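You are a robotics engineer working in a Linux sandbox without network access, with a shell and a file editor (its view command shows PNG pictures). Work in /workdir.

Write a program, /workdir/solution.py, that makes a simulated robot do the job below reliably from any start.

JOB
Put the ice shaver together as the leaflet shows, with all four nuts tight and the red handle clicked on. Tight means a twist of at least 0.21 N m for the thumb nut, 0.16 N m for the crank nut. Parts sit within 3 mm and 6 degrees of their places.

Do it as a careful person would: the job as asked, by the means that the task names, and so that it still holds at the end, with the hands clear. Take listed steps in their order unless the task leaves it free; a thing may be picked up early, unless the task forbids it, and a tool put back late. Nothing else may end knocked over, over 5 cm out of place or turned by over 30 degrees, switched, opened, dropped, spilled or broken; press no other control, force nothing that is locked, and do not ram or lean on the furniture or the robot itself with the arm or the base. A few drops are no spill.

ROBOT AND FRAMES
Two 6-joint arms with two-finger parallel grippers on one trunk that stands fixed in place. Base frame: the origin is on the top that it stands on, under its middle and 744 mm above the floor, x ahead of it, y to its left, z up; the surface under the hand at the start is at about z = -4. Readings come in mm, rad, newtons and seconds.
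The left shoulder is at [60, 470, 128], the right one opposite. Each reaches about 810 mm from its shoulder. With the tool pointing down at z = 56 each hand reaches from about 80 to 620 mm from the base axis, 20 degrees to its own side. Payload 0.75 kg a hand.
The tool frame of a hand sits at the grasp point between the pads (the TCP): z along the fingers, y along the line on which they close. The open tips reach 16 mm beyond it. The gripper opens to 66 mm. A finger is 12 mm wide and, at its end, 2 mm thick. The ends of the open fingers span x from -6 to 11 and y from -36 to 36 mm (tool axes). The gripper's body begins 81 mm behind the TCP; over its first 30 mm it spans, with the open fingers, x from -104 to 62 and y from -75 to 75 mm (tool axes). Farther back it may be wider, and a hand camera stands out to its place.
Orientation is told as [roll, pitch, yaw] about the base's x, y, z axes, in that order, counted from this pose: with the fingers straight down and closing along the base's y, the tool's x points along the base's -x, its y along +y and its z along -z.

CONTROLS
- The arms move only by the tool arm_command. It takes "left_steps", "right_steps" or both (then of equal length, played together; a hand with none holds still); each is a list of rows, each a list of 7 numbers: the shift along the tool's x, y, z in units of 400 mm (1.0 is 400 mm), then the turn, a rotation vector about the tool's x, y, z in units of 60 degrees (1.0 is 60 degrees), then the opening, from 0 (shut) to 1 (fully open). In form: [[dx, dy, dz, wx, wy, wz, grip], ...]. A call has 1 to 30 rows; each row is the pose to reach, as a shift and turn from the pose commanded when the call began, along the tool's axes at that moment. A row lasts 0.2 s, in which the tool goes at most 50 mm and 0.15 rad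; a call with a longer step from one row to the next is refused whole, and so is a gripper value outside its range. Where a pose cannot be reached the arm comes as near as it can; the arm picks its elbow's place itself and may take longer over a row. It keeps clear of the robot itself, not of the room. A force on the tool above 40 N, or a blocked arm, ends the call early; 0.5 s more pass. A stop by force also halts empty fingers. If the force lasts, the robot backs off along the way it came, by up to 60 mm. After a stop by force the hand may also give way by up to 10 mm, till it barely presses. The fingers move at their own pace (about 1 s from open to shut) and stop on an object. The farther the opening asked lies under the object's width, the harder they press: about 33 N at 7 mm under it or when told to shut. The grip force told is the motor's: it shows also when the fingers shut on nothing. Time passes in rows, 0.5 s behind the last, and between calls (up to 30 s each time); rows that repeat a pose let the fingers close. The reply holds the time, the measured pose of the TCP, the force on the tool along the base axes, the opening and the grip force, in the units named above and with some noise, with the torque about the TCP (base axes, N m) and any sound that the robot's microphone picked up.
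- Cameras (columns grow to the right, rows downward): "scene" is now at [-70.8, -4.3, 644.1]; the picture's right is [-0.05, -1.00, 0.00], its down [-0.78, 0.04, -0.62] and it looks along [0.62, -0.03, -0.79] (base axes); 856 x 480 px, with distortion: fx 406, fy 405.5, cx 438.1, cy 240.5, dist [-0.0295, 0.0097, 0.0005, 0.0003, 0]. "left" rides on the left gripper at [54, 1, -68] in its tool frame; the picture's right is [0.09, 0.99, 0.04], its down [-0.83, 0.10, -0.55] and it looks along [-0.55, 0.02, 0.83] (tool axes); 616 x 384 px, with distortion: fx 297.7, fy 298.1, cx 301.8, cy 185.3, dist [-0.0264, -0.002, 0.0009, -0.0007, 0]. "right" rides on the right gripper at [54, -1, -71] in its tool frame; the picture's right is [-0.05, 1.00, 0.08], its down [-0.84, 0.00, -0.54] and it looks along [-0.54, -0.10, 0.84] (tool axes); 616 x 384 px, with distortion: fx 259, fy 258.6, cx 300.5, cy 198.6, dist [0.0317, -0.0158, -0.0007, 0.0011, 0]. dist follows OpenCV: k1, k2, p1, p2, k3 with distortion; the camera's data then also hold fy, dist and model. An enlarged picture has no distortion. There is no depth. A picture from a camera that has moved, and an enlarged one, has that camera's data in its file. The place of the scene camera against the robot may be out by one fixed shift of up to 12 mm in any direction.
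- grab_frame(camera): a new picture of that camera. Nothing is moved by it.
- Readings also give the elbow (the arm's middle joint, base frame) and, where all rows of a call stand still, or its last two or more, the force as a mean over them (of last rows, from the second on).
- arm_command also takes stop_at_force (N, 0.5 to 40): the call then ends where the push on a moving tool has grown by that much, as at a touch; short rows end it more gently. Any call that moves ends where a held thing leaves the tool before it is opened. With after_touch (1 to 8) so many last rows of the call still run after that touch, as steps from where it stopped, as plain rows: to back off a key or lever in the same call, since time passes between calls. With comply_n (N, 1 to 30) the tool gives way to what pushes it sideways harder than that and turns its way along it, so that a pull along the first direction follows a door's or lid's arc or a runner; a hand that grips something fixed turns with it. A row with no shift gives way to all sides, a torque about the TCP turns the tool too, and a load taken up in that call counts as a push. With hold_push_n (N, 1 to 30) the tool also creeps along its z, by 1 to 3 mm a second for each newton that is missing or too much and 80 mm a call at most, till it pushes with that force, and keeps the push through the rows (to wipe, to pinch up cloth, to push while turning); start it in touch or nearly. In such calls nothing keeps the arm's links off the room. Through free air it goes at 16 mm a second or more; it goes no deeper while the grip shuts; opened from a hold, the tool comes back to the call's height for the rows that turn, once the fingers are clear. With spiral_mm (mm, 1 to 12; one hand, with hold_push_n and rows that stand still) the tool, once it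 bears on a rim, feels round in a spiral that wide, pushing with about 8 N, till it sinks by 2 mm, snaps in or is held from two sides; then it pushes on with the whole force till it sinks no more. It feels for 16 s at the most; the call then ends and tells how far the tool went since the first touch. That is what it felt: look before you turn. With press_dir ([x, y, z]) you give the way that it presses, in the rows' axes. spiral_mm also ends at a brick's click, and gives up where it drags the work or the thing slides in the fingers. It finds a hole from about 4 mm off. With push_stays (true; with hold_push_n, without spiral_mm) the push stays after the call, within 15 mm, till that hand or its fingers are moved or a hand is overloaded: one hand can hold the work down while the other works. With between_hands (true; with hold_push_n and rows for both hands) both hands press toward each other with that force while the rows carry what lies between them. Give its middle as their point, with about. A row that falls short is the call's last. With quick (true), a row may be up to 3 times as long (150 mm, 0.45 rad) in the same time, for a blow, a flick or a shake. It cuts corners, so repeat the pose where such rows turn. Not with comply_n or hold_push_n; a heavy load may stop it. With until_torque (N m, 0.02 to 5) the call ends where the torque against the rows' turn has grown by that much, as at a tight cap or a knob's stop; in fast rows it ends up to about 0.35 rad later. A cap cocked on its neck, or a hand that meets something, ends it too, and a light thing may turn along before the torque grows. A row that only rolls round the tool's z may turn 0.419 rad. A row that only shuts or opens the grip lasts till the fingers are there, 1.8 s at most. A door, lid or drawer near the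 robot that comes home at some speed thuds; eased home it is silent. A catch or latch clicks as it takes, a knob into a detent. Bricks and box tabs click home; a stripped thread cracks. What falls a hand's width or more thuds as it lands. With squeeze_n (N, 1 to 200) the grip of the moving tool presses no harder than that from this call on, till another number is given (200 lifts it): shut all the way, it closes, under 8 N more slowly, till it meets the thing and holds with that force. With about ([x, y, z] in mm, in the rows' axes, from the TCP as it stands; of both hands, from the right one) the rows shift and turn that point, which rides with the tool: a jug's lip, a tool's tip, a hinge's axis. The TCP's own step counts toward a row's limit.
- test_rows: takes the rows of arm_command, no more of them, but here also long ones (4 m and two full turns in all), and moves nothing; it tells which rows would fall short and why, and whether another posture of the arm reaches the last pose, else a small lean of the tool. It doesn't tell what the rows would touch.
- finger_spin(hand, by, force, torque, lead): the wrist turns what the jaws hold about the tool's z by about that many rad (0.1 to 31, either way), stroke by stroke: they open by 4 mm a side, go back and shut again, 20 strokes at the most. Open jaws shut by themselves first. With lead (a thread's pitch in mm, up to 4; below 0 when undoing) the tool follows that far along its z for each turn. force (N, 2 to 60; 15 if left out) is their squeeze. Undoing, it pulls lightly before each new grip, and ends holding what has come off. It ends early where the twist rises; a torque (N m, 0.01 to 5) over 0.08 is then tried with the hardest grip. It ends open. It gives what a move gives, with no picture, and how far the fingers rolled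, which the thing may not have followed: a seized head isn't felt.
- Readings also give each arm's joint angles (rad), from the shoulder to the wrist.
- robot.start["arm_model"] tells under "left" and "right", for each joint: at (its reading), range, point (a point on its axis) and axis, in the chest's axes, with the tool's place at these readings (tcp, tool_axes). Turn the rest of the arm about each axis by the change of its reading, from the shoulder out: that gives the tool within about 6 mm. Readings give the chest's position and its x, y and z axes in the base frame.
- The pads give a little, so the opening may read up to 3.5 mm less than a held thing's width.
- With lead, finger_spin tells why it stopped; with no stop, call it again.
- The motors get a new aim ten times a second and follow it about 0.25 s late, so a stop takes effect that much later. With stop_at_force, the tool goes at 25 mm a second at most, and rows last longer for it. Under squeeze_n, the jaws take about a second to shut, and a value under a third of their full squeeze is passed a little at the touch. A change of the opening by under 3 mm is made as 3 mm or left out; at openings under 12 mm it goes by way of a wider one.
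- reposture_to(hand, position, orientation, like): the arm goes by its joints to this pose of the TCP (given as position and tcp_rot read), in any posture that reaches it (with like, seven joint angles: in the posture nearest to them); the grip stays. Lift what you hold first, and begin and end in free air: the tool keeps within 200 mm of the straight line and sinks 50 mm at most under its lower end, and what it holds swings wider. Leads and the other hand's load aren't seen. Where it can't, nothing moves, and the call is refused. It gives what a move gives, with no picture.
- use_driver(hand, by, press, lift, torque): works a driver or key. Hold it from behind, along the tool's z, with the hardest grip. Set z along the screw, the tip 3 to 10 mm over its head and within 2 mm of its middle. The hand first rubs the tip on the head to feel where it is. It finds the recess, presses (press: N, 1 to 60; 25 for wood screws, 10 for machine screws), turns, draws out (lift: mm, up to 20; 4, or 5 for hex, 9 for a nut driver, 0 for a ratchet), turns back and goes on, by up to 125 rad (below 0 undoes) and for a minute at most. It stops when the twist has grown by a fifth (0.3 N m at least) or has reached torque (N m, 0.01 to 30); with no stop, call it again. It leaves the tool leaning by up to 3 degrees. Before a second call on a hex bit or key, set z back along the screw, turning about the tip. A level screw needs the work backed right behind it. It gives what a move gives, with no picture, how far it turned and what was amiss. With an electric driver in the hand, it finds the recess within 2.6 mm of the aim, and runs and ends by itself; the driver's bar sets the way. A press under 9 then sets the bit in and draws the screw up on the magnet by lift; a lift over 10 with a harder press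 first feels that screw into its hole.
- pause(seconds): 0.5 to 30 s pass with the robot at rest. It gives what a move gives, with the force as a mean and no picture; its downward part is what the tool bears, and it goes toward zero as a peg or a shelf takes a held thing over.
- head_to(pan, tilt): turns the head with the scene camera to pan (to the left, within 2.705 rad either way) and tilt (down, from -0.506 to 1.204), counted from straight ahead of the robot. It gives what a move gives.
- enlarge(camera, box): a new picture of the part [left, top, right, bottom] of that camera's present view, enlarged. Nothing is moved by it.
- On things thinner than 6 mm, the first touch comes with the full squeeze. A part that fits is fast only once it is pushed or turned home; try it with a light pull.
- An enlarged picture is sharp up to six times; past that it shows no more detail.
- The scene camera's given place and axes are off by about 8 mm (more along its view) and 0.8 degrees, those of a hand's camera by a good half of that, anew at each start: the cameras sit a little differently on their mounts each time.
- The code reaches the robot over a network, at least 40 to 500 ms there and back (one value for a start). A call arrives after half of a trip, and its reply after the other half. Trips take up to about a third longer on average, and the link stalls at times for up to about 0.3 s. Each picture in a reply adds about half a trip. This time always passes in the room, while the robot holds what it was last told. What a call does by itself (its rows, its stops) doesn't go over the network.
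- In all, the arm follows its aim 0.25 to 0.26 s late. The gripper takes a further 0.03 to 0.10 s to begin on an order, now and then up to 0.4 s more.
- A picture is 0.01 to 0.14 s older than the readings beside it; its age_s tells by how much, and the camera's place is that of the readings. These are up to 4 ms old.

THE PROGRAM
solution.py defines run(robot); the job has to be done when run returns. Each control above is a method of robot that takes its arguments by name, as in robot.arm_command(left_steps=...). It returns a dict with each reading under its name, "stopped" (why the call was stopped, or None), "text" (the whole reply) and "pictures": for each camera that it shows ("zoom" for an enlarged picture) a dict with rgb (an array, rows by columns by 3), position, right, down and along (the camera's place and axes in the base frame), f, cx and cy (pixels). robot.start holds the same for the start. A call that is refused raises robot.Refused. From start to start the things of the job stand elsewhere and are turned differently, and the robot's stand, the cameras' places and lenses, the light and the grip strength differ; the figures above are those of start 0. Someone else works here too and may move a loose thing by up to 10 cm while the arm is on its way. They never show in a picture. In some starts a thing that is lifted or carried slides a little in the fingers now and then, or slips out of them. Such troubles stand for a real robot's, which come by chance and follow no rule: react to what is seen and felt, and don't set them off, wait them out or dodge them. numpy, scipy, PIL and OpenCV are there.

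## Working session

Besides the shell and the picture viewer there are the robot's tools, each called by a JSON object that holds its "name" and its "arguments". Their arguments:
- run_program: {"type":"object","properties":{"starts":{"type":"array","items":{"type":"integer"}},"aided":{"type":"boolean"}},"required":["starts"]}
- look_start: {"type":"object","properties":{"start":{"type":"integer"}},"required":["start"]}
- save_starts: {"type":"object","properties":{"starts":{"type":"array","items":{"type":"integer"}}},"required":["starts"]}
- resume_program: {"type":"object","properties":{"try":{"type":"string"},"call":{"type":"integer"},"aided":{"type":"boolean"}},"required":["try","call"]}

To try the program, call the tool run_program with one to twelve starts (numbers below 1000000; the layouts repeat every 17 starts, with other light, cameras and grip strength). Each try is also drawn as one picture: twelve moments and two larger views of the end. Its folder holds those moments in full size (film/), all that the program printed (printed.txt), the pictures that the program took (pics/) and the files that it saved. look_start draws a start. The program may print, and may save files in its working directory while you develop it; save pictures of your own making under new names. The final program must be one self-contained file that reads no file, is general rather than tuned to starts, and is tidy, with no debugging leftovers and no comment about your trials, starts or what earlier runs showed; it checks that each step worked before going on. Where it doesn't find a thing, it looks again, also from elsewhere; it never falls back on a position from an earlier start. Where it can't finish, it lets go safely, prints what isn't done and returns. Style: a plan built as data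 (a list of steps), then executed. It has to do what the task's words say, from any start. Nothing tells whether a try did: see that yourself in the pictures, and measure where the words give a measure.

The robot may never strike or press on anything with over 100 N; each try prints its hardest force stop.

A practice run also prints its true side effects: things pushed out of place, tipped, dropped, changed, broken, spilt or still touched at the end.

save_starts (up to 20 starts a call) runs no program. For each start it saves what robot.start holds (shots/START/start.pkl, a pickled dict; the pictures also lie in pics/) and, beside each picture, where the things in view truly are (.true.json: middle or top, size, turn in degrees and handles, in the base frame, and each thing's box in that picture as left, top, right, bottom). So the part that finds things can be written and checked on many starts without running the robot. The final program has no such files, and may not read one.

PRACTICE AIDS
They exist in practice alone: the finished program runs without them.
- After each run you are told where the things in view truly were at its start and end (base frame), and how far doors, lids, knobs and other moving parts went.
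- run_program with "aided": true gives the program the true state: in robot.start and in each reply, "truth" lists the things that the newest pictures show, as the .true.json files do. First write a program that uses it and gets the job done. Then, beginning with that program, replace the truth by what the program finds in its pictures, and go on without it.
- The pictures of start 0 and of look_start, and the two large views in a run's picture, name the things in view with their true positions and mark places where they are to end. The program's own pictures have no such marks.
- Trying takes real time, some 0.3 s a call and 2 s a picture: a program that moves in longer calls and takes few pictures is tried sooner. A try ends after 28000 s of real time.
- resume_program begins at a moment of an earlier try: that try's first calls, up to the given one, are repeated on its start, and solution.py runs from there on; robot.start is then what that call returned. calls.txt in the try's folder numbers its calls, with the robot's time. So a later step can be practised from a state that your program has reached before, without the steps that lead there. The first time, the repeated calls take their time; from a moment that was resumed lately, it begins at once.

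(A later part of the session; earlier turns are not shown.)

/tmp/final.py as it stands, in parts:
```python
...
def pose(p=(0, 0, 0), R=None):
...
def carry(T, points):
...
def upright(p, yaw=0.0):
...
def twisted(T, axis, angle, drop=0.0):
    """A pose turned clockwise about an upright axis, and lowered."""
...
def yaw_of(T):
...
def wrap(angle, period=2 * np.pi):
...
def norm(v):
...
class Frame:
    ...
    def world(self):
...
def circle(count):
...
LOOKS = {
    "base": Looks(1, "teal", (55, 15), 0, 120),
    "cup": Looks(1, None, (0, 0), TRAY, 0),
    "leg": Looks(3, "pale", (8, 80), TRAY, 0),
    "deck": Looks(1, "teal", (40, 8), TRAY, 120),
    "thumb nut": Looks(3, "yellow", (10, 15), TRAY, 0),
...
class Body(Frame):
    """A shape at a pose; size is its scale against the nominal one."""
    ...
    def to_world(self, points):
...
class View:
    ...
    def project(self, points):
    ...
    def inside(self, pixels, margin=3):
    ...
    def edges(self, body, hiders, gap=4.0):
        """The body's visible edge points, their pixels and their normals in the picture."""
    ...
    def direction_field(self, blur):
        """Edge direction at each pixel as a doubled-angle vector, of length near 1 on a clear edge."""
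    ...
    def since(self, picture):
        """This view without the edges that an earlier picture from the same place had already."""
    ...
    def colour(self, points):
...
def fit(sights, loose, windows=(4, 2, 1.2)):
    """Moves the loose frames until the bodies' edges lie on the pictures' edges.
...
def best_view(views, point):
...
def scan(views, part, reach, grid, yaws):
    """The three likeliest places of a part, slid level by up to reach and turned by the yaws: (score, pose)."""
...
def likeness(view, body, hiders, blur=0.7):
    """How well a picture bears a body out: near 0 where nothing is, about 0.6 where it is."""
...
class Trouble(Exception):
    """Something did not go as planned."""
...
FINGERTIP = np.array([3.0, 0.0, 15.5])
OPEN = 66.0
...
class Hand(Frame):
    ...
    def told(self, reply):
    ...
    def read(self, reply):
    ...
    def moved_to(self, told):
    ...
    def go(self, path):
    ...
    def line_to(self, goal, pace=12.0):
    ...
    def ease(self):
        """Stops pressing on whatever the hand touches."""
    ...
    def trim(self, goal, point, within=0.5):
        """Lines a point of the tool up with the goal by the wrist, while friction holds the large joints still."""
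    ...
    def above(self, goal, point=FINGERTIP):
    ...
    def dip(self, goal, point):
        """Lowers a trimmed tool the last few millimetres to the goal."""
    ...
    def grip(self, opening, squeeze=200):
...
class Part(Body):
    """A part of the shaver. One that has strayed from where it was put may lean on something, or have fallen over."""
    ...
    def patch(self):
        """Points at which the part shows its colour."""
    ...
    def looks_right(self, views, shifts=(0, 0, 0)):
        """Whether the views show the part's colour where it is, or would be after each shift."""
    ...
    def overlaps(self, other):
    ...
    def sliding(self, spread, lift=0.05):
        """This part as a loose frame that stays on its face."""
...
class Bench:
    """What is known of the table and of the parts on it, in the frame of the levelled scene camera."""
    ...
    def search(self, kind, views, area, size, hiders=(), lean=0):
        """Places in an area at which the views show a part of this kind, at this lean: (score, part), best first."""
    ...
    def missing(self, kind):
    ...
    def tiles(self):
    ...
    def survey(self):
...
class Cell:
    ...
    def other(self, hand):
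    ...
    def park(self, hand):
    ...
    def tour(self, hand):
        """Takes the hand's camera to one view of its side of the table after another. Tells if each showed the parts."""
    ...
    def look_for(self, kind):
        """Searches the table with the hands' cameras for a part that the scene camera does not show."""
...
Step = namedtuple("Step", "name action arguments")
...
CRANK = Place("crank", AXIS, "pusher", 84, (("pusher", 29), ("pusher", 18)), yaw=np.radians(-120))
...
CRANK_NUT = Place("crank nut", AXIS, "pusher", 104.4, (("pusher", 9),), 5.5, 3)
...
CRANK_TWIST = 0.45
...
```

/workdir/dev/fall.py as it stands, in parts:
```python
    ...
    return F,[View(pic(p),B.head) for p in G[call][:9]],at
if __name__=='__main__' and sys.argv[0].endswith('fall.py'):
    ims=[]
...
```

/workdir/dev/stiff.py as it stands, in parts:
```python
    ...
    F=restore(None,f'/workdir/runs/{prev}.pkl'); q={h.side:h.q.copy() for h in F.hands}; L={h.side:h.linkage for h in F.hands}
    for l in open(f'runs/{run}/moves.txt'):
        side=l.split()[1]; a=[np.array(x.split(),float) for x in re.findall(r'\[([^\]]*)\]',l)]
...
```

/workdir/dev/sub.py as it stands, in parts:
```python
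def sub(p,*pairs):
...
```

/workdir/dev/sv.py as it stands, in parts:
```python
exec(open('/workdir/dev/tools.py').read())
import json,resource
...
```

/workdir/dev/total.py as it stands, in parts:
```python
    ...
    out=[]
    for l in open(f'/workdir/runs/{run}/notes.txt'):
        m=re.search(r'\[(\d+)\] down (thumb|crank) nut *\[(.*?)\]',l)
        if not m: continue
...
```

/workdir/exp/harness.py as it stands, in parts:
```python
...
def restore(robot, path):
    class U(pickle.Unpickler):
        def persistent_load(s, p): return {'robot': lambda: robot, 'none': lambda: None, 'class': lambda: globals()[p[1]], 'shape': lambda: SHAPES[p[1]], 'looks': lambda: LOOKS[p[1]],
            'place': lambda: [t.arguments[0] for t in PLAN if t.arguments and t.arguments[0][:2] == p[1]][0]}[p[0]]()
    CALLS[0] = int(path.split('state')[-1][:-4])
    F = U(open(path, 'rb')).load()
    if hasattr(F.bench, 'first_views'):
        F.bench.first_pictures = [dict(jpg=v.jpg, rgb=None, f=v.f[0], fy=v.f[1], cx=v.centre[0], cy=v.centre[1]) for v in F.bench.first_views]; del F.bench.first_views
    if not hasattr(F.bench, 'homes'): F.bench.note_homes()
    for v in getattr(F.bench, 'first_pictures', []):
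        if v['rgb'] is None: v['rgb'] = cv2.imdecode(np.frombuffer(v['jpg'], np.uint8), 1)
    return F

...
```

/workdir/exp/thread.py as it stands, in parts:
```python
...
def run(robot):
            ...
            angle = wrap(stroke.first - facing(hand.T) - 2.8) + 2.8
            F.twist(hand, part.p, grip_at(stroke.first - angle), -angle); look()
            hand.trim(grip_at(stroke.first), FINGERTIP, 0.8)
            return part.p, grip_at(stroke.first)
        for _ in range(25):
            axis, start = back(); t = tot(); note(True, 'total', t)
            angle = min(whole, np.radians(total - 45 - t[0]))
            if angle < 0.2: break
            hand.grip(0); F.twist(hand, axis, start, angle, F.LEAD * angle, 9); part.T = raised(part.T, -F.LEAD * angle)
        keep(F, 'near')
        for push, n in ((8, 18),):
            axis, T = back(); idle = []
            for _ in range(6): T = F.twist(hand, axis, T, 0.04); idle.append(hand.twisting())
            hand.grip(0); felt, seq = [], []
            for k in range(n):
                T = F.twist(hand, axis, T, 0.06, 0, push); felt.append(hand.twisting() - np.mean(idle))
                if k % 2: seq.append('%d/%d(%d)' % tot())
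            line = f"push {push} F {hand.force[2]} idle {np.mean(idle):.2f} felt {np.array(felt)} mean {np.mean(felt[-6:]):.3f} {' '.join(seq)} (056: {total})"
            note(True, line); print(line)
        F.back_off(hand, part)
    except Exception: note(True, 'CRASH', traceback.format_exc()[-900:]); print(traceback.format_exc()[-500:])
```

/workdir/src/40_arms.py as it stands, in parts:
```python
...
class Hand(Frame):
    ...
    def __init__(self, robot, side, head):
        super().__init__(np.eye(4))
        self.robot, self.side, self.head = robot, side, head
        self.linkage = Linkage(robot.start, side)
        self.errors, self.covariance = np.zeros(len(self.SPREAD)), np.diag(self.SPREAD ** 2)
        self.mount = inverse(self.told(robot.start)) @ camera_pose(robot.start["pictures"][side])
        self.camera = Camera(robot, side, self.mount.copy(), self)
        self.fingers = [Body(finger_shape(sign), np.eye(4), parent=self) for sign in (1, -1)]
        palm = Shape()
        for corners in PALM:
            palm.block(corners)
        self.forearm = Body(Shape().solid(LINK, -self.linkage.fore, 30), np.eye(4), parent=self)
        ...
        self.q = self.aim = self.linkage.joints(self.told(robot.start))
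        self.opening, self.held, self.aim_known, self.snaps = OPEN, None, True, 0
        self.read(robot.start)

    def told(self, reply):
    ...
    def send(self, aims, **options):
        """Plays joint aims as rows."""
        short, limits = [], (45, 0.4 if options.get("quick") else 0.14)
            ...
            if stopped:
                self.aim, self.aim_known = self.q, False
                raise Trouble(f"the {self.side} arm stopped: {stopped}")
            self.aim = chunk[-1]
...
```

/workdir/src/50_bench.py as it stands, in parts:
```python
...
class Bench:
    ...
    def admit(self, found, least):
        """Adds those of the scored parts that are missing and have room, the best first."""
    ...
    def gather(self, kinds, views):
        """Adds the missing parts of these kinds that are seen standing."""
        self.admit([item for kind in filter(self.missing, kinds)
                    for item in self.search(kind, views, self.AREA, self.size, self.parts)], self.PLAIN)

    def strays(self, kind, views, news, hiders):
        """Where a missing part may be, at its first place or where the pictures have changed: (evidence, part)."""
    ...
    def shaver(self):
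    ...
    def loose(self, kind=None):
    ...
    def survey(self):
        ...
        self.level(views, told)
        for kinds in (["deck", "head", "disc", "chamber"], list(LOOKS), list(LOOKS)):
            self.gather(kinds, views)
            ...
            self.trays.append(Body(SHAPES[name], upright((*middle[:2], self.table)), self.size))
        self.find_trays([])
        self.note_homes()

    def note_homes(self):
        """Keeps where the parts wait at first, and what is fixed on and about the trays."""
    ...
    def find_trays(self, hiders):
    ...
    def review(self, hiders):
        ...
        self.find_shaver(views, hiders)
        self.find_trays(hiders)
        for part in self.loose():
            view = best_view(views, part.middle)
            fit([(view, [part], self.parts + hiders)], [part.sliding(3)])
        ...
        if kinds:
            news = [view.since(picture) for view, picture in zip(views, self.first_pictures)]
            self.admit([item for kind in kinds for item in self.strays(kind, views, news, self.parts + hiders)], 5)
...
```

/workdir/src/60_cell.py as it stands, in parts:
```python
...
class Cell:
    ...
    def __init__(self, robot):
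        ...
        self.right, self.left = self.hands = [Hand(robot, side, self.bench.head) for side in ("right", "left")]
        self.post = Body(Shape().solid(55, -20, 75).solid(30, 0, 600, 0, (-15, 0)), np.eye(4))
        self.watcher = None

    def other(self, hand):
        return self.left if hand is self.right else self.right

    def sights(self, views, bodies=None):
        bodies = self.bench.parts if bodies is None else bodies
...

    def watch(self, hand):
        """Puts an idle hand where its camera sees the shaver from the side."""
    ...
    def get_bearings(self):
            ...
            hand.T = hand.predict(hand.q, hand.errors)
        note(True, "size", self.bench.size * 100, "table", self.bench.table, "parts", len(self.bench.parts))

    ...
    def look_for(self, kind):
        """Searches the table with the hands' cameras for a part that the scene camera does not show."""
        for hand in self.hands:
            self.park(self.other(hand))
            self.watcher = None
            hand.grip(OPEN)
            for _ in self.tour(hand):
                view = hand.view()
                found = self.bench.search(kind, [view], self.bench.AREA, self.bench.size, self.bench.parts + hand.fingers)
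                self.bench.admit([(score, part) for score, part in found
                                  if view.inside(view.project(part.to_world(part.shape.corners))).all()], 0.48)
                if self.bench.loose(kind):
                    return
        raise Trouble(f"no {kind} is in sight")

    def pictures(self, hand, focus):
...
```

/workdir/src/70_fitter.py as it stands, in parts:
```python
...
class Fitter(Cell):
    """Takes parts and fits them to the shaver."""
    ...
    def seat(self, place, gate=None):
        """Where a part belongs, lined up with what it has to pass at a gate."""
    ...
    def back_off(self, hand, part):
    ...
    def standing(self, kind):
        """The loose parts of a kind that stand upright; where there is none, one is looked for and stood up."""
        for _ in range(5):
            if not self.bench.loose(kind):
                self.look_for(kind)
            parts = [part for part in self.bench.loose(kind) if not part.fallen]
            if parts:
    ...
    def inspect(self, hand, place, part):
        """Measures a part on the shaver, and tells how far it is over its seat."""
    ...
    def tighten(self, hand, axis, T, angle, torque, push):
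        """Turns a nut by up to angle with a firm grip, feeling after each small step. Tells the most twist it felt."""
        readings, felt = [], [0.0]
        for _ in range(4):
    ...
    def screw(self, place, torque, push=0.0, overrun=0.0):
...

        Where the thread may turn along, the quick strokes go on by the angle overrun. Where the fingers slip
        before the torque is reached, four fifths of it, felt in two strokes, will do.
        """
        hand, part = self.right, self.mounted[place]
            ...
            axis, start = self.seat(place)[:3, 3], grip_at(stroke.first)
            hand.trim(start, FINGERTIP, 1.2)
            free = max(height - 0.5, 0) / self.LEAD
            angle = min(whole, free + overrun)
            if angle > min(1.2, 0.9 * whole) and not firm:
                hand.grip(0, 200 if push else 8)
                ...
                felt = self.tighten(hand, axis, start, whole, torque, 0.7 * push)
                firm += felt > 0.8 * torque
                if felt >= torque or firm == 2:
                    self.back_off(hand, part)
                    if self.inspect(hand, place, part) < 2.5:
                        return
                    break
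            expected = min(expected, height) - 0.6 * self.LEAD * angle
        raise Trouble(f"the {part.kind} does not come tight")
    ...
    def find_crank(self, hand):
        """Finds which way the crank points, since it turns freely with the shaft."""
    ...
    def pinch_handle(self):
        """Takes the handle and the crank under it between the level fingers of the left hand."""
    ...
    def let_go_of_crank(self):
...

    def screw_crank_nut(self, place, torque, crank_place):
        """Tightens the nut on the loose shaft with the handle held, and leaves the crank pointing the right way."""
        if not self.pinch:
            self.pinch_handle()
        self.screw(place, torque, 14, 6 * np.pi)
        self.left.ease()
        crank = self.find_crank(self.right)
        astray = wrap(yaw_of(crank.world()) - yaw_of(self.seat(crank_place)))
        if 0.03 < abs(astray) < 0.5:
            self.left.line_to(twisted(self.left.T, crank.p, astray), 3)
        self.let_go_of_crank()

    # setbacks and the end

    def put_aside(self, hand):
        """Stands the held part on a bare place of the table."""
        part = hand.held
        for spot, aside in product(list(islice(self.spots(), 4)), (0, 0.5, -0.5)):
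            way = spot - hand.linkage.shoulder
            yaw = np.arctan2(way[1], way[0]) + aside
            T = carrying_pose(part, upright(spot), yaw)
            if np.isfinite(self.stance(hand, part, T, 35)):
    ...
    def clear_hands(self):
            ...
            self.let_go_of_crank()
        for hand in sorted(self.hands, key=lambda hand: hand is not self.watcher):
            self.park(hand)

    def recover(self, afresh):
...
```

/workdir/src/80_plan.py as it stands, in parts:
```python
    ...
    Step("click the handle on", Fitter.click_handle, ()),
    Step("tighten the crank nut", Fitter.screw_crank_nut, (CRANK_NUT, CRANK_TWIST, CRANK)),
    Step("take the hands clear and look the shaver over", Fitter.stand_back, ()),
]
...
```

View /workdir/dev/a.jpg

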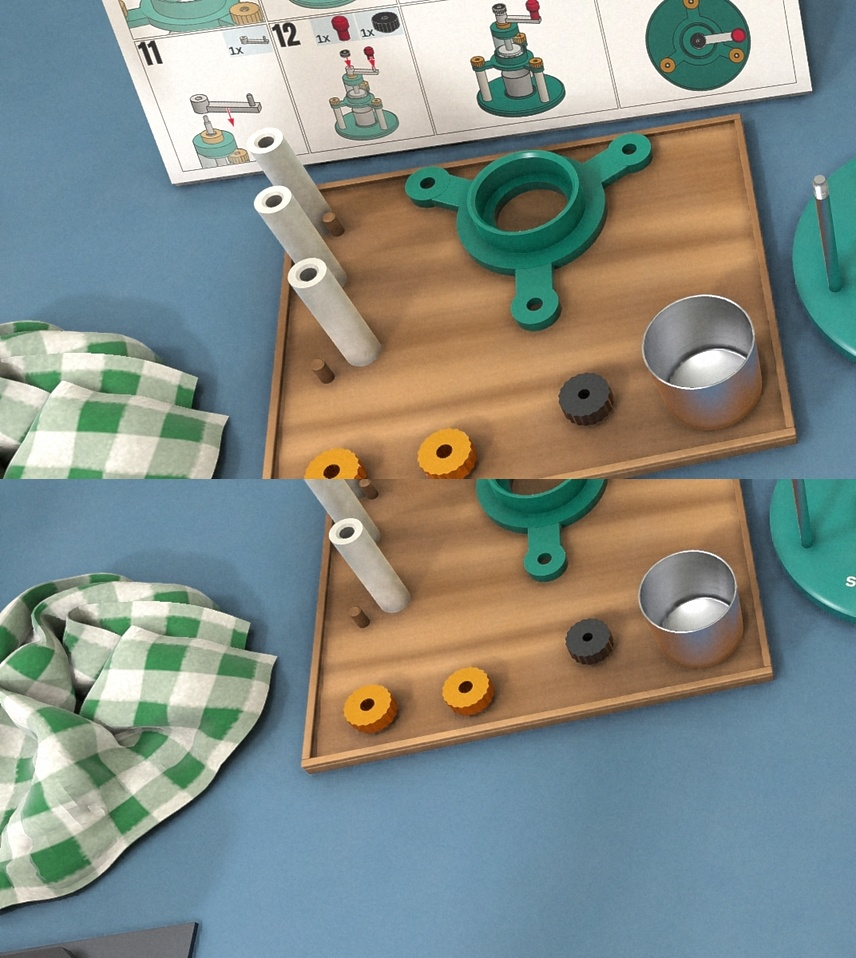

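```bash
cd /workdir; cat dev/tools.py dev/load.py | head -60; sed -n '/^def scan/,/^def /p;/^def likeness/,/^def /p;/^def best_view/,/^def /p' src/30_vision.py; sed -n '/^class View/,/^def /p' src/30_vision.py | head -130
```

```text
import glob, pickle, time, sys
for f in sorted(glob.glob('/workdir/src/*.py')): exec(compile(open(f).read(), f, 'exec'))
np.set_printoptions(precision=2,suppress=True,linewidth=200)
def draw(view,traces,k=2):
    im=cv2.resize(view.rgb.clip(0,255).astype(np.uint8),None,fx=k,fy=k,interpolation=cv2.INTER_CUBIC)
    for (v,b),t in traces.items():
        if v is view:
            for u,m in zip(t.u,t.match):
                cv2.circle(im,tuple(np.rint(((u+.5)*k-.5)*8).astype(int).tolist()),8,(0,255,0) if m>.3 else (255,0,255),-1,cv2.LINE_AA,3)
    return im
def save(name,ims,nc=2):
    if not isinstance(ims,list): ims=[ims]
    h=max(i.shape[0] for i in ims); w=max(i.shape[1] for i in ims); nc=min(nc,len(ims))
    W=np.zeros((h*((len(ims)+nc-1)//nc),w*nc,3),np.uint8)
    for j,i in enumerate(ims): W[j//nc*h:j//nc*h+i.shape[0],j%nc*w:j%nc*w+i.shape[1]]=i
    cv2.imwrite('/workdir/dev/'+name,W[...,::-1])
NAMES={'shaver base':'base','steel ice cup':'cup','shaver leg':'leg','shaver deck':'deck','grating disc':'disc','ice chamber':'chamber','spiked pusher':'pusher','chamber head':'head','brass bush':'bush','crank arm':'crank','thumb nut':'thumb nut','crank nut':'crank nut'}
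def true_pose(t,s):
    k=NAMES[t['name']]; T=upright((*t['centre'][:2],t['foot_top_z'][0]),np.radians(t['yaw']))
    if k=='deck': T=T@pose((0,-18.5*s,0))
    if k=='crank': T=T@pose((-35.5*s,0,0))
    return k,T
def dims(traces,kinds,bodies):
    for k in kinds:
        sh=SHAPES[k]; nr=len(sh.rings); rows={}
        for (v,b),t in traces.items():
            if b.shape is not sh or not t.count: continue
            L=b.to_own(t.P); R=b.world()[:3,:3]
            pull=np.stack([((v.project(t.P+.05*e)-v.project(t.P))*t.n).sum(1) for e in R.T],1)/.05*b.size
            for e in np.unique(t.edge):
                m=t.edge==e
                if e<nr: key=('ring',)+tuple(sh.rings[e][2:]); c=sh.rings[e][:2]
                elif e<nr+2*len(sh.walls): w=sh.walls[(e-nr)//2]; key=('wall',)+tuple(w[2:]); c=w[:2]
                elif e<nr+2*len(sh.walls)+len(sh.lines): l=sh.lines[e-nr-2*len(sh.walls)]; key=('line',)+tuple(np.r_[l].round(1).tolist()); c=None
                else: key=('dome',)+tuple(sh.domes[e-nr-2*len(sh.walls)-len(sh.lines)]); c=(0,0)
                out=unit((L[m]-[*c,0])*[1,1,0]) if c is not None else np.tile(np.cross(UP,unit(l[1]-l[0])),(m.sum(),1))
                a=(pull[m]*out).sum(1); z=pull[m][:,2]
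                if key[0]=='wall': f=(L[m][:,2]-w[3])/(w[5]-w[3]); a,z=a*(1-f),a*f
                rows.setdefault(key,[]).append(np.c_[a,z,t.found[m],t.match[m]])
        for key,r in rows.items():
            r=np.vstack(r); w=r[:,3]
            for it in range(6):
                x=np.linalg.solve((r[:,:2].T*w)@r[:,:2]+np.eye(2)*.5,(r[:,:2].T*w)@r[:,2]); res=r[:,2]-r[:,:2]@x; w=r[:,3]/(1+(res/.7)**2)
            print(k,key,'n',len(r),'m %.2f'%r[:,3].mean(),'d',x,'res %.2f'%np.median(abs(res[r[:,3]>.2])) if (r[:,3]>.2).any() else '')
import glob,os
exec(''.join(open(p).read() for p in sorted(glob.glob('/workdir/src/*.py')))+open('/workdir/exp/harness.py').read())
def note(loud,*a): print(*a)
def best_view(views, point):
    return min(views, key=lambda view: (np.abs(view.project(point) - view.limits / 2) - view.limits / 2).max())


def scan(views, part, reach, grid, yaws):
def scan(views, part, reach, grid, yaws):
    """The three likeliest places of a part, slid level by up to reach and turned by the yaws: (score, pose)."""
    start, centre = part.T, part.patch().mean(0)
    xs, ys = (np.arange(-r, r + grid / 2, grid) for r in reach)
    shifts = np.dstack(np.meshgrid(xs, ys, 0.0, indexing="ij"))
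    hopeful = part.looks_right(views, shifts)
    scores = np.zeros((len(yaws), len(xs), len(ys)))
    for layer, yaw in zip(scores, yaws if hopeful.any() else ()):
        part.T = twisted(start, centre, yaw)
        view = best_view(views, part.middle)
        blur = max(0.5 * grid / view.pixel_size(part.p), 0.7)
        P, _, normals, _ = view.edges(part, [part], 3.0)
        some = slice(None, None, len(P) // 110 + 1)
        if len(P) > 8:
            pixels = view.project(P[some] + shifts[hopeful, None])
            layer[hopeful] = view.agreement(pixels, normals[some], blur).clip(-1, 0.8).mean(-1)
    part.T = start
    best = scores.max(0)
    peaks = np.argwhere((best == maximum_filter(best, int(8 / grid) | 1)) & (best > 0.15))
    return [(best[i, j], pose(shifts[i, j]) @ twisted(start, centre, yaws[scores[:, i, j].argmax()]))
            for i, j in sorted(peaks, key=lambda k: -best[tuple(k)])[:3]]


def likeliest(sights, T, ranges, keep=1):
def likeness(view, body, hiders, blur=0.7):
    """How well a picture bears a body out: near 0 where nothing is, about 0.6 where it is."""
    _, pixels, normals, _ = view.edges(body, [body, *hiders], 3.0)
    return view.agreement(pixels, normals, blur).sum() / (len(pixels) + 10)


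def quality(traces, body=None):
class View:
    """A picture with its lens, taken from a camera frame."""

    def __init__(self, picture, camera):
        self.picture, self.camera = picture, camera
        self.smooth = cv2.GaussianBlur(np.asarray(picture["rgb"], np.float32), (0, 0), 0.8)
        self.f = np.array([picture["f"], picture.get("fy", picture["f"])], float)
        self.centre = np.array([picture["cx"], picture["cy"]], float)
        self.dist = np.array(picture.get("dist", np.zeros(5)), float)
        self.limits = np.array(self.smooth.shape[1::-1])
        self.field, self.blur, self.blurred = None, 0.0, None

    def project(self, points):
        c = carry(inverse(self.camera.world()), points)
        depth = np.maximum(c[..., 2], 1.0)
        x, y = np.clip(c[..., 0] / depth, -1.7, 1.7), np.clip(c[..., 1] / depth, -1.2, 1.2)
        if self.dist.any():
            k1, k2, p1, p2, k3 = self.dist
            r2 = np.minimum(x * x + y * y, 2.8)
            gain = 1 + r2 * (k1 + r2 * (k2 + r2 * k3))
            x, y = (x * gain + 2 * p1 * x * y + p2 * (r2 + 2 * x * x),
                    y * gain + p1 * (r2 + 2 * y * y) + 2 * p2 * x * y)
        return np.stack([x, y], -1) * self.f + self.centre

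    def inside(self, pixels, margin=3):
        half = (self.limits - 1) / 2
        return (np.abs(pixels[..., 0] - half[0]) < half[0] - margin) & (np.abs(pixels[..., 1] - half[1]) < half[1] - margin)

    def pixel_size(self, point):
        return max(carry(inverse(self.camera.world()), point)[2], 60.0) / self.f[0]

    def edges(self, body, hiders, gap=4.0):
        """The body's visible edge points, their pixels and their normals in the picture."""
        eye = self.camera.p
        P, tangent, edge = body.shape.outline(body.to_own(eye), gap * self.pixel_size(body.to_world(UP * 20)))
        P, tangent = body.to_world(P), tangent @ body.world()[:3, :3].T
        u = self.project(P)
        seen = np.flatnonzero(self.inside(u))
        for other in hiders:
            if len(seen) and other.shape.opaque and other.may_hide(body, eye):
                seen = seen[~other.shape.hides(other.to_own(P[seen]), other.to_own(eye))]
        P, u = P[seen], u[seen]
        along = unit(self.project(P + 0.05 * tangent[seen]) - u)
        return P, u, np.c_[-along[:, 1], along[:, 0]], edge[seen]

    def direction_field(self, blur):
        """Edge direction at each pixel as a doubled-angle vector, of length near 1 on a clear edge."""
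        if self.field is None:
            image = cv2.GaussianBlur(self.smooth, (0, 0), 0.6)
            gx, gy = (cv2.Sobel(image, cv2.CV_32F, i, 1 - i, scale=0.125) for i in (1, 0))
            xx, xy, yy = (gx * gx).sum(2), (gx * gy).sum(2), (gy * gy).sum(2)
            power = xx + yy
            floor = 3 * np.median(power) + 2 + 0.5 * cv2.GaussianBlur(power, (0, 0), 2.5)
            self.field = np.float16(np.dstack([xx - yy, 2 * xy]) / (power + floor)[..., None])
        if abs(blur - self.blur) > 0.05 * blur:
            blurred = cv2.GaussianBlur(np.float32(self.field), (0, 0), blur)
            self.blur, self.blurred = blur, np.float16(blurred * float(np.hypot(1, blur / 1.6)))
        return self.blurred

    def since(self, picture):
        """This view without the edges that an earlier picture from the same place had already."""
        earlier, news = View(picture, self.camera), copy(self)
        scale = self.f / earlier.f
        warp = np.c_[np.diag(scale), self.centre - scale * earlier.centre]
        old = cv2.warpAffine(np.float32(earlier.direction_field(0.7)), warp, self.limits.tolist())
        now = np.float32(news.direction_field(0.7))
        known = (now * old).sum(2) / ((now * now).sum(2) + 0.01)
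        news.field, news.blur = news.field * np.float16((1.25 - 1.6 * known).clip(0, 1))[..., None], 0.0
        return news

    def agreement(self, pixels, normals, blur):
        """How well the picture's edges run as told at these pixels, from -1 to 1."""
        index = np.rint(pixels).astype(int)
        field = self.direction_field(blur)[index[..., 1].clip(0, self.limits[1] - 1),
                                           index[..., 0].clip(0, self.limits[0] - 1)]
        nx, ny = normals[..., 0], normals[..., 1]
        return (field[..., 0] * (nx * nx - ny * ny) + field[..., 1] * 2 * nx * ny) * self.inside(pixels, 0)

    def crossings(self, pixels, normals, reach):
        """Offsets along each normal at which the picture has an edge, and how clear each one is."""
        offsets = np.arange(-reach - 2, reach + 2.1, 1.0)
        line = pixels[:, None] + offsets[:, None] * normals[:, None]
        side = np.c_[-normals[:, 1], normals[:, 0]][:, None]
        left, mid, right = (cv2.remap(self.smooth, (line + k * side).astype(np.float32), None, cv2.INTER_LINEAR,
                                      borderMode=cv2.BORDER_REPLICATE) for k in (-1.5, 0, 1.5))
        profile = (left + mid + right) / 3
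        slope = norm(profile[:, 2:] - profile[:, :-2]) / 2
        before, here, after = slope[:, :-2], slope[:, 1:-1], slope[:, 2:]
        askew = norm(right - left)[:, 2:-2] / 3
        peak = (here > before) & (here >= after)
        shift = np.where(peak, 0.5 * (after - before) / np.maximum(2 * here - before - after, 1e-6), 0)
        return offsets[2:-2] + shift, peak * here ** 2 / (here ** 2 + 4 * askew ** 2 + 3.0 ** 2) * (here > 1.2)

    def colour(self, points):
        u = np.rint(self.project(points)).astype(int).clip(0, self.limits - 1)
        return np.median(self.smooth[u[..., 1], u[..., 0]], -2)


class Loose:
    """A frame that a fit may move, with what is believed of it beforehand."""

    def __init__(self, frame, spread, mean=None):
        self.frame = frame
        self.mean = frame.T.copy() if mean is None else mean
        spread = np.asarray(spread, float)
        self.weight = np.diag(spread ** -2.0) if spread.ndim == 1 else np.linalg.inv(spread)
        self.covariance = None


class Trace:
    """The edges of one body in one view, with the picture's edges near them."""

    def __init__(self, view, body, hiders, loose, reach):
        self.view, self.body = view, body
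        self.P, self.u, self.n, self.edge = view.edges(body, hiders)
        self.count = len(self.P)
        self.match = np.zeros(self.count)
        if not self.count:
            return
        self.offset, self.clear = view.crossings(self.u, self.n, reach)
        pull = np.stack([((view.project(self.P + 0.05 * e) - self.u) * self.n).sum(1) for e in np.eye(3)], 1) / 0.05
        self.J = np.zeros((self.count, 6 * len(loose)))
        for i, item in enumerate(loose):
            sign = (item.frame in body.chain()) - (item.frame in view.camera.chain())
            if sign:
                T = item.frame.world()
                own = pull @ T[:3, :3]
                self.J[:, 6 * i:6 * i + 6] = sign * np.c_[own, np.cross(carry(inverse(T), self.P), own)]
        self.noise = np.hypot(0.5, 0.15 / view.pixel_size(self.P.mean(0))) * np.sqrt(1 + self.count / 40)
```

```bash
cd /workdir; cat > dev/sv2.py <<'E'
exec(open('/workdir/dev/tools.py').read())
import json,ast
DEG=1; LOG=[]
def note(l,*a):
    if a[0]=='found': LOG.append(a[1:4])
def pic(p):
    d=json.load(open(p[:-3]+'json')); d['rgb']=cv2.imread(p)[...,::-1].copy(); return d
class Fake:
    def __init__(s,run):
        P=sorted(glob.glob(f'/workdir/runs/{run}/pics/0[0-3]?_*.png')); s.i=0
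        s.sc=[p for p in P if 'scene' in p]; s.z=[p for p in P if 'zoom' in p][:9]
        s.start={'pictures':{'scene':pic(s.sc[0])}}
    def head_to(s,**k): pass
    def grab_frame(s,camera): return {'pictures':{'scene':pic(s.sc[1])}}
    def enlarge(s,camera,box): s.i+=1; return {'pictures':{'zoom':pic(s.z[(s.i-1)%9])}}
if __name__=='__main__':
  for run in sys.argv[1:]:
    t=time.time(); LOG.clear()
    B=Bench(Fake(run)); B.survey()
    print(run,len(B.parts),round(B.size,3),round(time.time()-t),[(k,round(float(s),2)) for k,s,p in sorted(LOG,key=lambda l:l[1])[:3]],flush=True)
    for k in LOOKS:
        if B.missing(k):
            vs=B.tiles()
            for s,p in B.search(k,vs,B.AREA,B.size,B.parts)[:8]: print('missing',k,round(s,2),p.p,[o.kind for o in B.parts if p.overlaps(o)], best_view(vs,p.middle).colour(p.patch()))
E
cat runs/056_start118/pics/022_zoom.json | head -c 500; echo; python3 dev/sv2.py 056_start118; for r in $(ls runs | grep "^04[79]\|^05[2356]"); do ls runs/$r/pics/022_zoom.png 2>/dev/null; done | wc -l
```

```text
{"position": [-74.8, -14.5, 640.8], "right": [-0.1669, -0.986, 0.0], "down": [-0.7973, 0.135, -0.5883], "along": [0.5801, -0.0982, -0.8086], "f": 957.7, "cx": 866.7, "cy": -137.1, "age_s": 0.035}
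056_start118 16 0.995 37 [('pusher', 0.55), ('leg', 0.56), ('handle', 0.56)]
missing leg 0.75 [378.9  264.66   4.3 ] ['leg'] [244.16 239.16 220.49]
missing leg 0.75 [379.26 264.89   3.86] ['leg'] [244.16 239.16 220.49]
missing leg 0.71 [434.75 290.25   4.02] ['leg'] [254.06 254.12 244.35]
missing leg 0.7 [435.06 290.44   3.73] ['leg'] [254.01 254.12 244.35]
missing leg 0.38 [365.51 256.36   3.7 ] [] [177.06 170.81 160.31]
missing leg 0.33 [449.06 299.35   3.41] [] [122.59 145.5  159.3 ]
missing leg 0.32 [448.51 298.98   3.79] [] [122.59 145.5  157.64]
missing leg 0.32 [596.93 -24.33  -4.06] [] [ 67.1   90.62 103.87]
44
```

```bash
cd /workdir; cat > /tmp/t.py <<'E'
__name__='x'
exec(open('/workdir/dev/sv2.py').read())
B=Bench(Fake('056_start118')); B.survey(); vs=B.tiles()
p=Part('leg',upright((480.5,301.5,4)),B.size); v=best_view(vs,p.middle)
tr=fit([(v,[p],[p]+B.parts)],[p.sliding(4,1)],(5,3,2))
print(p.p,likeness(v,p,B.parts),likeness(v,p,[]),p.looks_right(vs),v.colour(p.patch()))
im=cv2.resize(np.asarray(v.picture['rgb']),None,fx=3,fy=3,interpolation=cv2.INTER_CUBIC)
for t in tr.values():
    for u,m in zip(t.u,t.match): cv2.circle(im,tuple(np.rint(((u+.5)*3-.5)*8).astype(int).tolist()),10,(0,255,0) if m>.3 else (255,0,255),-1,cv2.LINE_AA,3)
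cv2.imwrite('/workdir/dev/a.jpg',im[300:900,600:1200,::-1])
area=B.AREA; counts=np.ceil((area[1]-area[0])/80); cell=(area[1]-area[0])/counts; peaks=[]
probe=Part('leg',np.eye(4),B.size)
for index in np.ndindex(*counts.astype(int)):
    probe.T=pose((*(area[0]+cell*np.add(index,.5)),4)); peaks+=scan(vs,probe,cell/2,2.5,[0])
for s,T in sorted(peaks,key=lambda k:-k[0])[:42]: print(round(float(s),2),T[:2,3],end='; ')
E
python3 /tmp/t.py
```

```text
[480.96 301.12   4.06] 0.4824890352653968 0.37746319477109214 True [254.59 254.4  251.91]
0.65 [380.   266.07]; 0.46 [435.   291.07]; 0.43 [372.5  261.07]; 0.36 [380.    -0.36]; 0.36 [385.    -0.36]; 0.34 [290.    22.14]; 0.33 [440.   293.57]; 0.32 [332.5   12.14]; 0.32 [337.5   12.14]; 0.32 [452.5  301.07]; 0.32 [447.5  298.57]; 0.31 [562.5    4.64]; 0.31 [362.5   14.64]; 0.3 [465.   308.21]; 0.3 [460.   305.71]; 0.3 [455.    12.14]; 0.3 [450.    12.14]; 0.3 [580.     4.64]; 0.28 [257.5  385.36]; 0.28 [255.   383.21]; 0.27 [ 495.   -119.64]; 0.27 [562.5 -15. ]; 0.27 [552.5 -15. ]; 0.27 [582.5  106.79]; 0.27 [440.    12.14]; 0.26 [590. -25.]; 0.26 [390.   -2.5]; 0.26 [552.5    4.64]; 0.26 [377.5  -2.5]; 0.26 [500.   -92.14]; 0.25 [ 100. -560.]; 0.25 [275.   375.71]; 0.24 [ 377.5  -161.79]; 0.23 [ 322.5  -171.79]; 0.23 [477.5  -89.64]; 0.23 [360.   253.57]; 0.23 [497.5  310.71]; 0.23 [577.5  126.79]; 0.23 [600.   109.29]; 0.23 [ 327.5  -174.29]; 0.22 [ 335.   -174.29]; 0.22 [275.   405.36]; 
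```

View /workdir/dev/a.jpg

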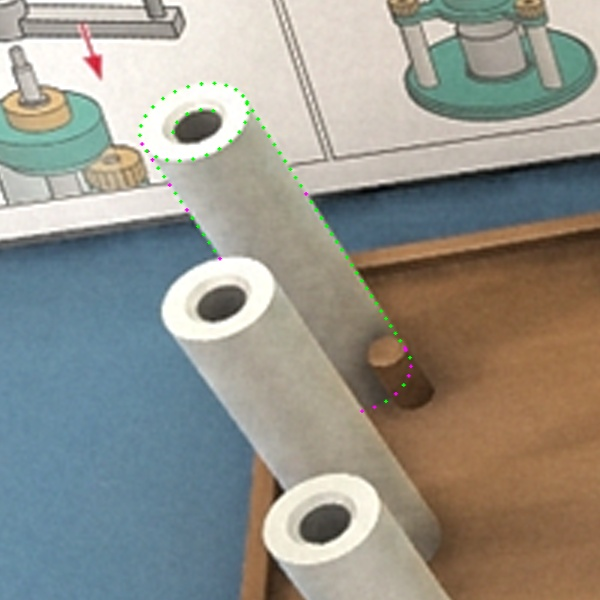

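```bash
cd /workdir; cat dev/sub.py; cat > /tmp/e.py <<'E'
exec(open('/workdir/dev/sub.py').read())
sub('30',('''    def agreement(self, pixels, normals, blur):''','''    def without(self, bodies):
        """This view without the edges that these bodies account for."""
        rest, free = copy(self), np.ones(self.limits[::-1], np.uint8)
        for body in bodies:
            columns, rows = np.rint(self.edges(body, bodies, 2.0)[1]).astype(int).T
            free[rows, columns] = 0
        rest.direction_field(0.7)
        rest.field, rest.blur = rest.field * cv2.erode(free, np.ones((5, 5)))[..., None], 0.0
        return rest

    def agreement(self, pixels, normals, blur):'''))
sub('50',('''        """Adds the missing parts of these kinds that are seen standing."""
        self.admit([item for kind in filter(self.missing, kinds)
                    for item in self.search(kind, views, self.AREA, self.size, self.parts)], self.PLAIN)
''','''        """Adds the missing parts of these kinds that are seen standing."""
        views = [view.without(self.parts) for view in views]
        self.admit([item for kind in filter(self.missing, kinds)
                    for item in self.search(kind, views, self.AREA, self.size, self.parts)], self.PLAIN)
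'''),
('''["deck", "head", "disc", "chamber"], list(LOOKS), list(LOOKS)):''','''["deck", "head", "disc", "chamber"], LOOKS, LOOKS, LOOKS):'''),
('''        self.find_trays(hiders)
        for part in self.loose():''','''        self.find_trays(hiders)
        views = [view.without(self.shaver()) for view in views]
        for part in self.loose():'''),
('''            news = [view.since(picture) for view, picture in zip(views, self.first_pictures)]''',
 '''            news = [view.since(picture).without(self.loose()) for view, picture in zip(views, self.first_pictures)]'''))
sub('60',('''        """Searches the table with the hands' cameras for a part that the scene camera does not show."""
        for hand in self.hands:
            self.park(self.other(hand))
            self.watcher = None
            hand.grip(OPEN)
            for _ in self.tour(hand):
                view = hand.view()
                found = self.bench.search(kind, [view], self.bench.AREA, self.bench.size, self.bench.parts + hand.fingers)
                self.bench.admit([(score, part) for score, part in found
                                  if view.inside(view.project(part.to_world(part.shape.corners))).all()], 0.48)
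                if self.bench.loose(kind):
                    return
        raise Trouble(f"no {kind} is in sight")
''','''        """Searches the table for a missing part, at need with the hands' cameras. Tells whether one turned up."""
        bench, missing = self.bench, self.bench.missing(kind)
        self.park_both()
        bench.gather([kind], bench.tiles())
        for hand in self.hands:
            if bench.missing(kind) < missing:
                break
            hand.grip(OPEN)
            for _ in self.tour(hand):
                view = hand.view().without(bench.parts)
                found = bench.search(kind, [view], bench.AREA, bench.size, bench.parts + hand.fingers)
                bench.admit([(score, part) for score, part in found
                             if view.inside(view.project(part.to_world(part.shape.corners))).all()], 0.48)
                if bench.missing(kind) < missing:
                    break
            self.park(hand)
        return bench.missing(kind) < missing
'''),
('''    def watch(self, hand):''','''    def park_both(self):
        for hand in sorted(self.hands, key=lambda hand: hand is not self.watcher):
            self.park(hand)

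    def watch(self, hand):'''),
('''        note(True, "size",''','''        for kind in filter(self.bench.missing, LOOKS):
            self.look_for(kind)
        self.bench.note_homes()
        note(True, "size",'''),
('''        self.post = Body(''','''        self.right.partner, self.left.partner = self.left, self.right
        self.post = Body('''),
('''    def other(self, hand):
        return self.left if hand is self.right else self.right

''',''))
sub('40',('''        self.opening, self.held, self.aim_known, self.snaps = OPEN, None, True, 0
''','''        self.opening, self.held, self.aim_known, self.snaps = OPEN, None, True, 0
        self.partner = None
'''),
('''        """Plays joint aims as rows."""''','''        """Plays joint aims as rows. A stop makes the robot drop the aims of both arms."""'''),
('''                self.aim, self.aim_known = self.q, False
''','''                self.partner.moved_to(self.partner.told(self.reply))
                for hand in (self, self.partner) if self.reply["stopped"] else (self,):
                    hand.aim, hand.aim_known = hand.q, False
'''))
sub('70',('''            if not self.bench.loose(kind):
                self.look_for(kind)
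''','''            if not self.bench.loose(kind) and not self.look_for(kind):
                raise Trouble(f"no {kind} is in sight")
'''),
('''        for hand in sorted(self.hands, key=lambda hand: hand is not self.watcher):
            self.park(hand)
''','''        self.park_both()
'''),
('''        """Turns a nut by up to angle with a firm grip, feeling after each small step. Tells the most twist it felt."""
''','''        """Turns a nut with a firm grip, feeling after each small step, by angle or till the fingers work their way off it.

        Tells the most twist it felt.
        """
'''),
('''        hand.grip(0)
        while angle > 0 and felt[-1] < torque and len(felt) < 60:
''','''        hand.grip(0)
        width = hand.width
        while (angle > 0 and felt[-1] < torque and len(felt) < 60 and hand.width > width - 1.5
               and norm((carry(hand.T, FINGERTIP) - carry(T, FINGERTIP))[:2]) < 6):
'''),
('''        Where the thread may turn along, the quick strokes go on by the angle overrun. Where the fingers slip
        before the torque is reached, four fifths of it, felt in two strokes, will do.
''','''        Where the thread may turn along, the quick strokes go on by the angle overrun. Where the fingers slip
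        short of the torque stroke after stroke, its reserve is given up by degrees.
'''),
('''            hand.trim(start, FINGERTIP, 1.2)
            free =''','''            hand.trim(start, FINGERTIP, 1.2)
            if hand.above(start) > 2.5:
                hand.dip(start, FINGERTIP)
            free ='''),
('''                firm += felt > 0.8 * torque
                if felt >= torque or firm == 2:
                    self.back_off(hand, part)
                    if self.inspect(hand, place, part) < 2.5:
                        return
                    break
''','''                if felt >= torque * max(1 - 0.125 * firm, 0.75):
                    self.back_off(hand, part)
                    if self.inspect(hand, place, part) < 2.5:
                        return
                    break
                firm += felt > 0.7 * torque
'''),
('''    def screw_crank_nut(self, place, torque, crank_place):
        """Tightens the nut on the loose shaft with the handle held, and leaves the crank pointing the right way."""
''','''    def screw_crank_nut(self, place, torque):
        """Tightens the nut on the loose shaft with the handle held."""
'''),
('''        self.left.ease()
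        crank = self.find_crank(self.right)
        astray = wrap(yaw_of(crank.world()) - yaw_of(self.seat(crank_place)))
        if 0.03 < abs(astray) < 0.5:
            self.left.line_to(twisted(self.left.T, crank.p, astray), 3)
        self.let_go_of_crank()
''','''        self.left.ease()

    def point_crank(self, place):
        """Swings the crank by its handle to where the leaflet shows it, and lets go."""
        def astray(hand):
            return wrap(yaw_of(self.find_crank(hand).world()) - yaw_of(self.seat(place)))

        if not self.pinch:
            self.pinch_handle()
        angle = np.clip(astray(self.right), -0.4, 0.4)
        if abs(angle) > 0.03:
            self.left.line_to(twisted(self.left.T, self.mounted[place].p, angle), 3)
        self.let_go_of_crank()
        if abs(astray(self.left)) > 0.07:
            raise Trouble("the crank points the wrong way")
'''))
sub('80',('''(CRANK_NUT, CRANK_TWIST, CRANK)),
''','''(CRANK_NUT, CRANK_TWIST)),
    Step("leave the crank pointing the right way", Fitter.point_crank, (CRANK,)),
'''))
import re,glob
for f in glob.glob('/workdir/src/*.py'):
    s=open(f).read(); t=re.sub(r'self\.other\((\w+)\)',r'\1.partner',s)
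    if t!=s: open(f,'w').write(t)
E
python3 /tmp/e.py; grep -n "other(" src/*.py exp/*.py dev/dry*.py dev/fc.py; sed -i "s/    if not hasattr(F.bench, 'homes')/    F.right.partner, F.left.partner = F.left, F.right\n&/" exp/harness.py; sed -n '/def missing/,+2p' src/50_bench.py; cat dev/fc.py | head -60
```

```text
def sub(p,*pairs):
    import glob
    p=glob.glob('/workdir/src/'+p+'*')[0] if '/' not in p else p
    s=open(p).read()
    for a,b in pairs:
        assert a in s,a; s=s.replace(a,b)
    open(p,'w').write(s)
def cut(p,a,b,new):
    import glob
    p=glob.glob('/workdir/src/'+p+'*')[0] if '/' not in p else p
    s=open(p).read(); i=s.index(a); j=s.index(b,i+1) if b else len(s)
    open(p,'w').write(s[:i]+new+s[j:])
    def missing(self, kind):
        return LOOKS[kind].count - sum(part.kind == kind for part in self.parts)

exec(open('/workdir/dev/fall.py').read())
cv2.setNumThreads(1)
def note(*a): pass
for n in map(int,sys.argv[1:]):
    t=time.time(); c=CASES[n]; F,vs,at=case(c); B=F.bench; k=c[2]
    S=sorted(int(p.split('state')[-1][:-4]) for p in glob.glob(f'/workdir/runs/053_start{c[0]%100}/state*.pkl'))
    B.homes=restore(None,f'/workdir/runs/053_start{c[0]%100}/state{S[0]}.pkl').bench.homes
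    B.tiles=lambda: vs; B.find_trays=lambda h: 0; B.review(F.left.bodies+F.right.bodies)
    new=[p for p in B.parts if p.strayed]
    print(n,k,c[5],[(p.kind,round(lean_of(p.T)*57.3),round(norm((p.middle-at)[:2]))) for p in new],[k for k in LOOKS if B.missing(k)],round(time.time()-t),'s',resource.getrusage(0).ru_maxrss//1000,flush=True)
    v=best_view(vs,at); u=v.project(at); im=cv2.resize(cv2.getRectSubPix(v.picture['rgb'],(200,200),tuple(u)),(300,300),interpolation=cv2.INTER_CUBIC)
    for p in new:
        for q in v.edges(p,[p],3.)[1]: cv2.circle(im,tuple(((q-u)*1.5+150).astype(int).tolist()),1,(255,0,255),-1)
    cv2.imwrite(f'/tmp/case{n:02d}.png',im[...,::-1]); B.tiles=None; del vs,F,B,v
```

```bash
cd /workdir; python3 - <<'E'
exec(open('/workdir/dev/sub.py').read())
sub('50',('''        self.find_trays([])
        self.note_homes()
''','''        self.find_trays([])
'''))
import re,glob,numpy as np
for run in sorted(glob.glob('runs/056_*')):
    felt=[int(re.search(r'\[(\d+)\]',l)[1]) for l in open(run+'/notes.txt') if ' felt ' in l]
    M={}
    for l in open(run+'/moves.txt'):
        w=l.split()
        if w[1]=='right': M[int(w[0])]=(np.array(re.search(r'tip \[(.*?)\]',l)[1].split(),float),float(w[-4]),w[-1])
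    seqs=[]
    for n in felt:
        if seqs and n-seqs[-1][-1]<=2: seqs[-1].append(n)
        else: seqs.append([n])
    out=[]
    for s in seqs:
        g=max(k for k in M if k<s[0] and M[k][2]=='grip')
        out.append('%d:%.1f/%.1f'%(len(s),min(M[n][1] for n in s)-M[g][1],max(np.linalg.norm((M[n][0]-M[g][0])[:2]) for n in s)))
    print(run[-8:],' '.join(out))
E
R=$(for r in $(ls runs | grep "^04[9]\|^05[2356]"); do [ -f runs/$r/pics/022_zoom.png ] && echo $r; done | awk -F_ '{a[$2]=$0} END{for(k in a) print a[k]}' | sort -r); echo $R | wc -w; (OMP_NUM_THREADS=1 OPENBLAS_NUM_THREADS=1 python3 dev/sv2.py $R > /tmp/sv.txt 2>&1 &) ; (OMP_NUM_THREADS=1 OPENBLAS_NUM_THREADS=1 python3 dev/fc.py $(seq 0 33) > /tmp/fc.txt 2>&1 &); sleep 420; cat /tmp/sv.txt /tmp/fc.txt
```

```text
start104 43:-0.2/5.1 45:-0.3/3.1 40:0.0/2.4 9:-0.8/1.4
start105 22:-0.1/2.3 26:-0.2/0.7 2:0.1/0.8 35:-0.2/3.4 53:-0.4/0.6 10:-0.4/1.6 25:-0.5/2.5
start107 58:-0.4/2.1 44:-0.4/2.1 50:0.0/2.6 58:-7.2/11.0
start108 57:-0.3/0.7 51:0.0/1.2 17:-0.3/1.6 49:-0.3/1.3 59:-0.3/3.2 59:-0.3/2.2
start109 41:-0.2/2.2 44:-0.4/4.5 26:-0.2/1.4 12:0.0/0.9
start111 56:0.0/3.2 54:-0.3/2.3 59:0.0/1.5 2:0.0/0.4 30:-0.6/1.4
start112 42:0.0/3.5 57:-0.2/3.1 53:-0.6/2.6 44:-7.1/7.9
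start113 32:-0.7/0.9 55:-0.3/1.4 6:-0.7/1.4 29:-0.7/4.3 24:-0.4/1.2
start114 39:0.0/5.2 52:-0.1/1.3 9:-0.7/1.1 47:0.0/3.8 59:-0.3/2.8 10:-0.9/3.6
start115 22:-0.2/0.5 24:0.0/3.1 5:-0.5/0.5 55:-0.2/1.6 55:0.0/2.7 43:0.0/2.0 47:-0.2/3.6
start118 
6_start2 48:-0.7/5.3 46:0.0/0.6 44:-0.4/0.5 15:0.0/1.6
25
056_start2 17 1.02 38 [('handle', 0.5), ('pusher', 0.55), ('thumb nut', 0.57)]
056_start118 17 0.995 48 [('leg', 0.49), ('pusher', 0.52), ('leg', 0.56)]
056_start115 17 0.956 39 [('chamber', 0.58), ('pusher', 0.58), ('handle', 0.58)]
056_start114 17 1.022 39 [('handle', 0.53), ('cup', 0.53), ('pusher', 0.57)]
056_start113 17 1.05 44 [('leg', 0.48), ('handle', 0.51), ('cup', 0.58)]
056_start112 17 0.946 41 [('handle', 0.56), ('pusher', 0.57), ('cup', 0.59)]
056_start111 17 0.987 38 [('handle', 0.49), ('chamber', 0.57), ('thumb nut', 0.58)]
056_start109 17 1.077 38 [('handle', 0.53), ('thumb nut', 0.58), ('thumb nut', 0.58)]
056_start107 17 0.96 29 [('handle', 0.54), ('cup', 0.54), ('crank', 0.58)]
056_start105 17 1.083 44 [('thumb nut', 0.53), ('thumb nut', 0.54), ('leg', 0.55)]
0 leg 87 [('leg', 93, 8)] ['thumb nut'] 36 s 273
1 leg 90 [('leg', 90, 0)] [] 18 s 278
2 bush 180 [('bush', 180, 1)] [] 10 s 278
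3 bush 90 [('bush', 90, 12)] [] 10 s 285
4 bush 90 [('bush', 90, 3)] [] 10 s 285
5 chamber 90 [('chamber', 90, 2), ('bush', 90, 506)] [] 31 s 285
6 pusher 102 [('pusher', 102, 7), ('bush', 90, 713)] [] 29 s 290
7 pusher 102 [('bush', 90, 175), ('pusher', 102, 6)] [] 29 s 290
8 handle 80 [('handle', 88, 19)] [] 5 s 290
9 handle 80 [('handle', 80, 9)] [] 4 s 290
10 crank nut 90 [('crank nut', 90, 2)] [] 26 s 301
11 crank nut 180 [('crank nut', 180, 3)] [] 29 s 301
12 leg 90 [('leg', 90, 27)] [] 18 s 301
13 pusher 102 [('pusher', 102, 2)] [] 17 s 301
14 thumb nut 5 [('thumb nut', 0, 2)] [] 22 s 301
15 cup 180 [('cup', 180, 1)] [] 32 s 301
16 thumb nut 90 [('crank nut', 0, 215)] ['thumb nut'] 38 s 301
17 handle 80 [('handle', 88, 10)] ['thumb nut'] 24 s 301
18 chamber 90 [('chamber', 90, 1)] [] 24 s 301
```

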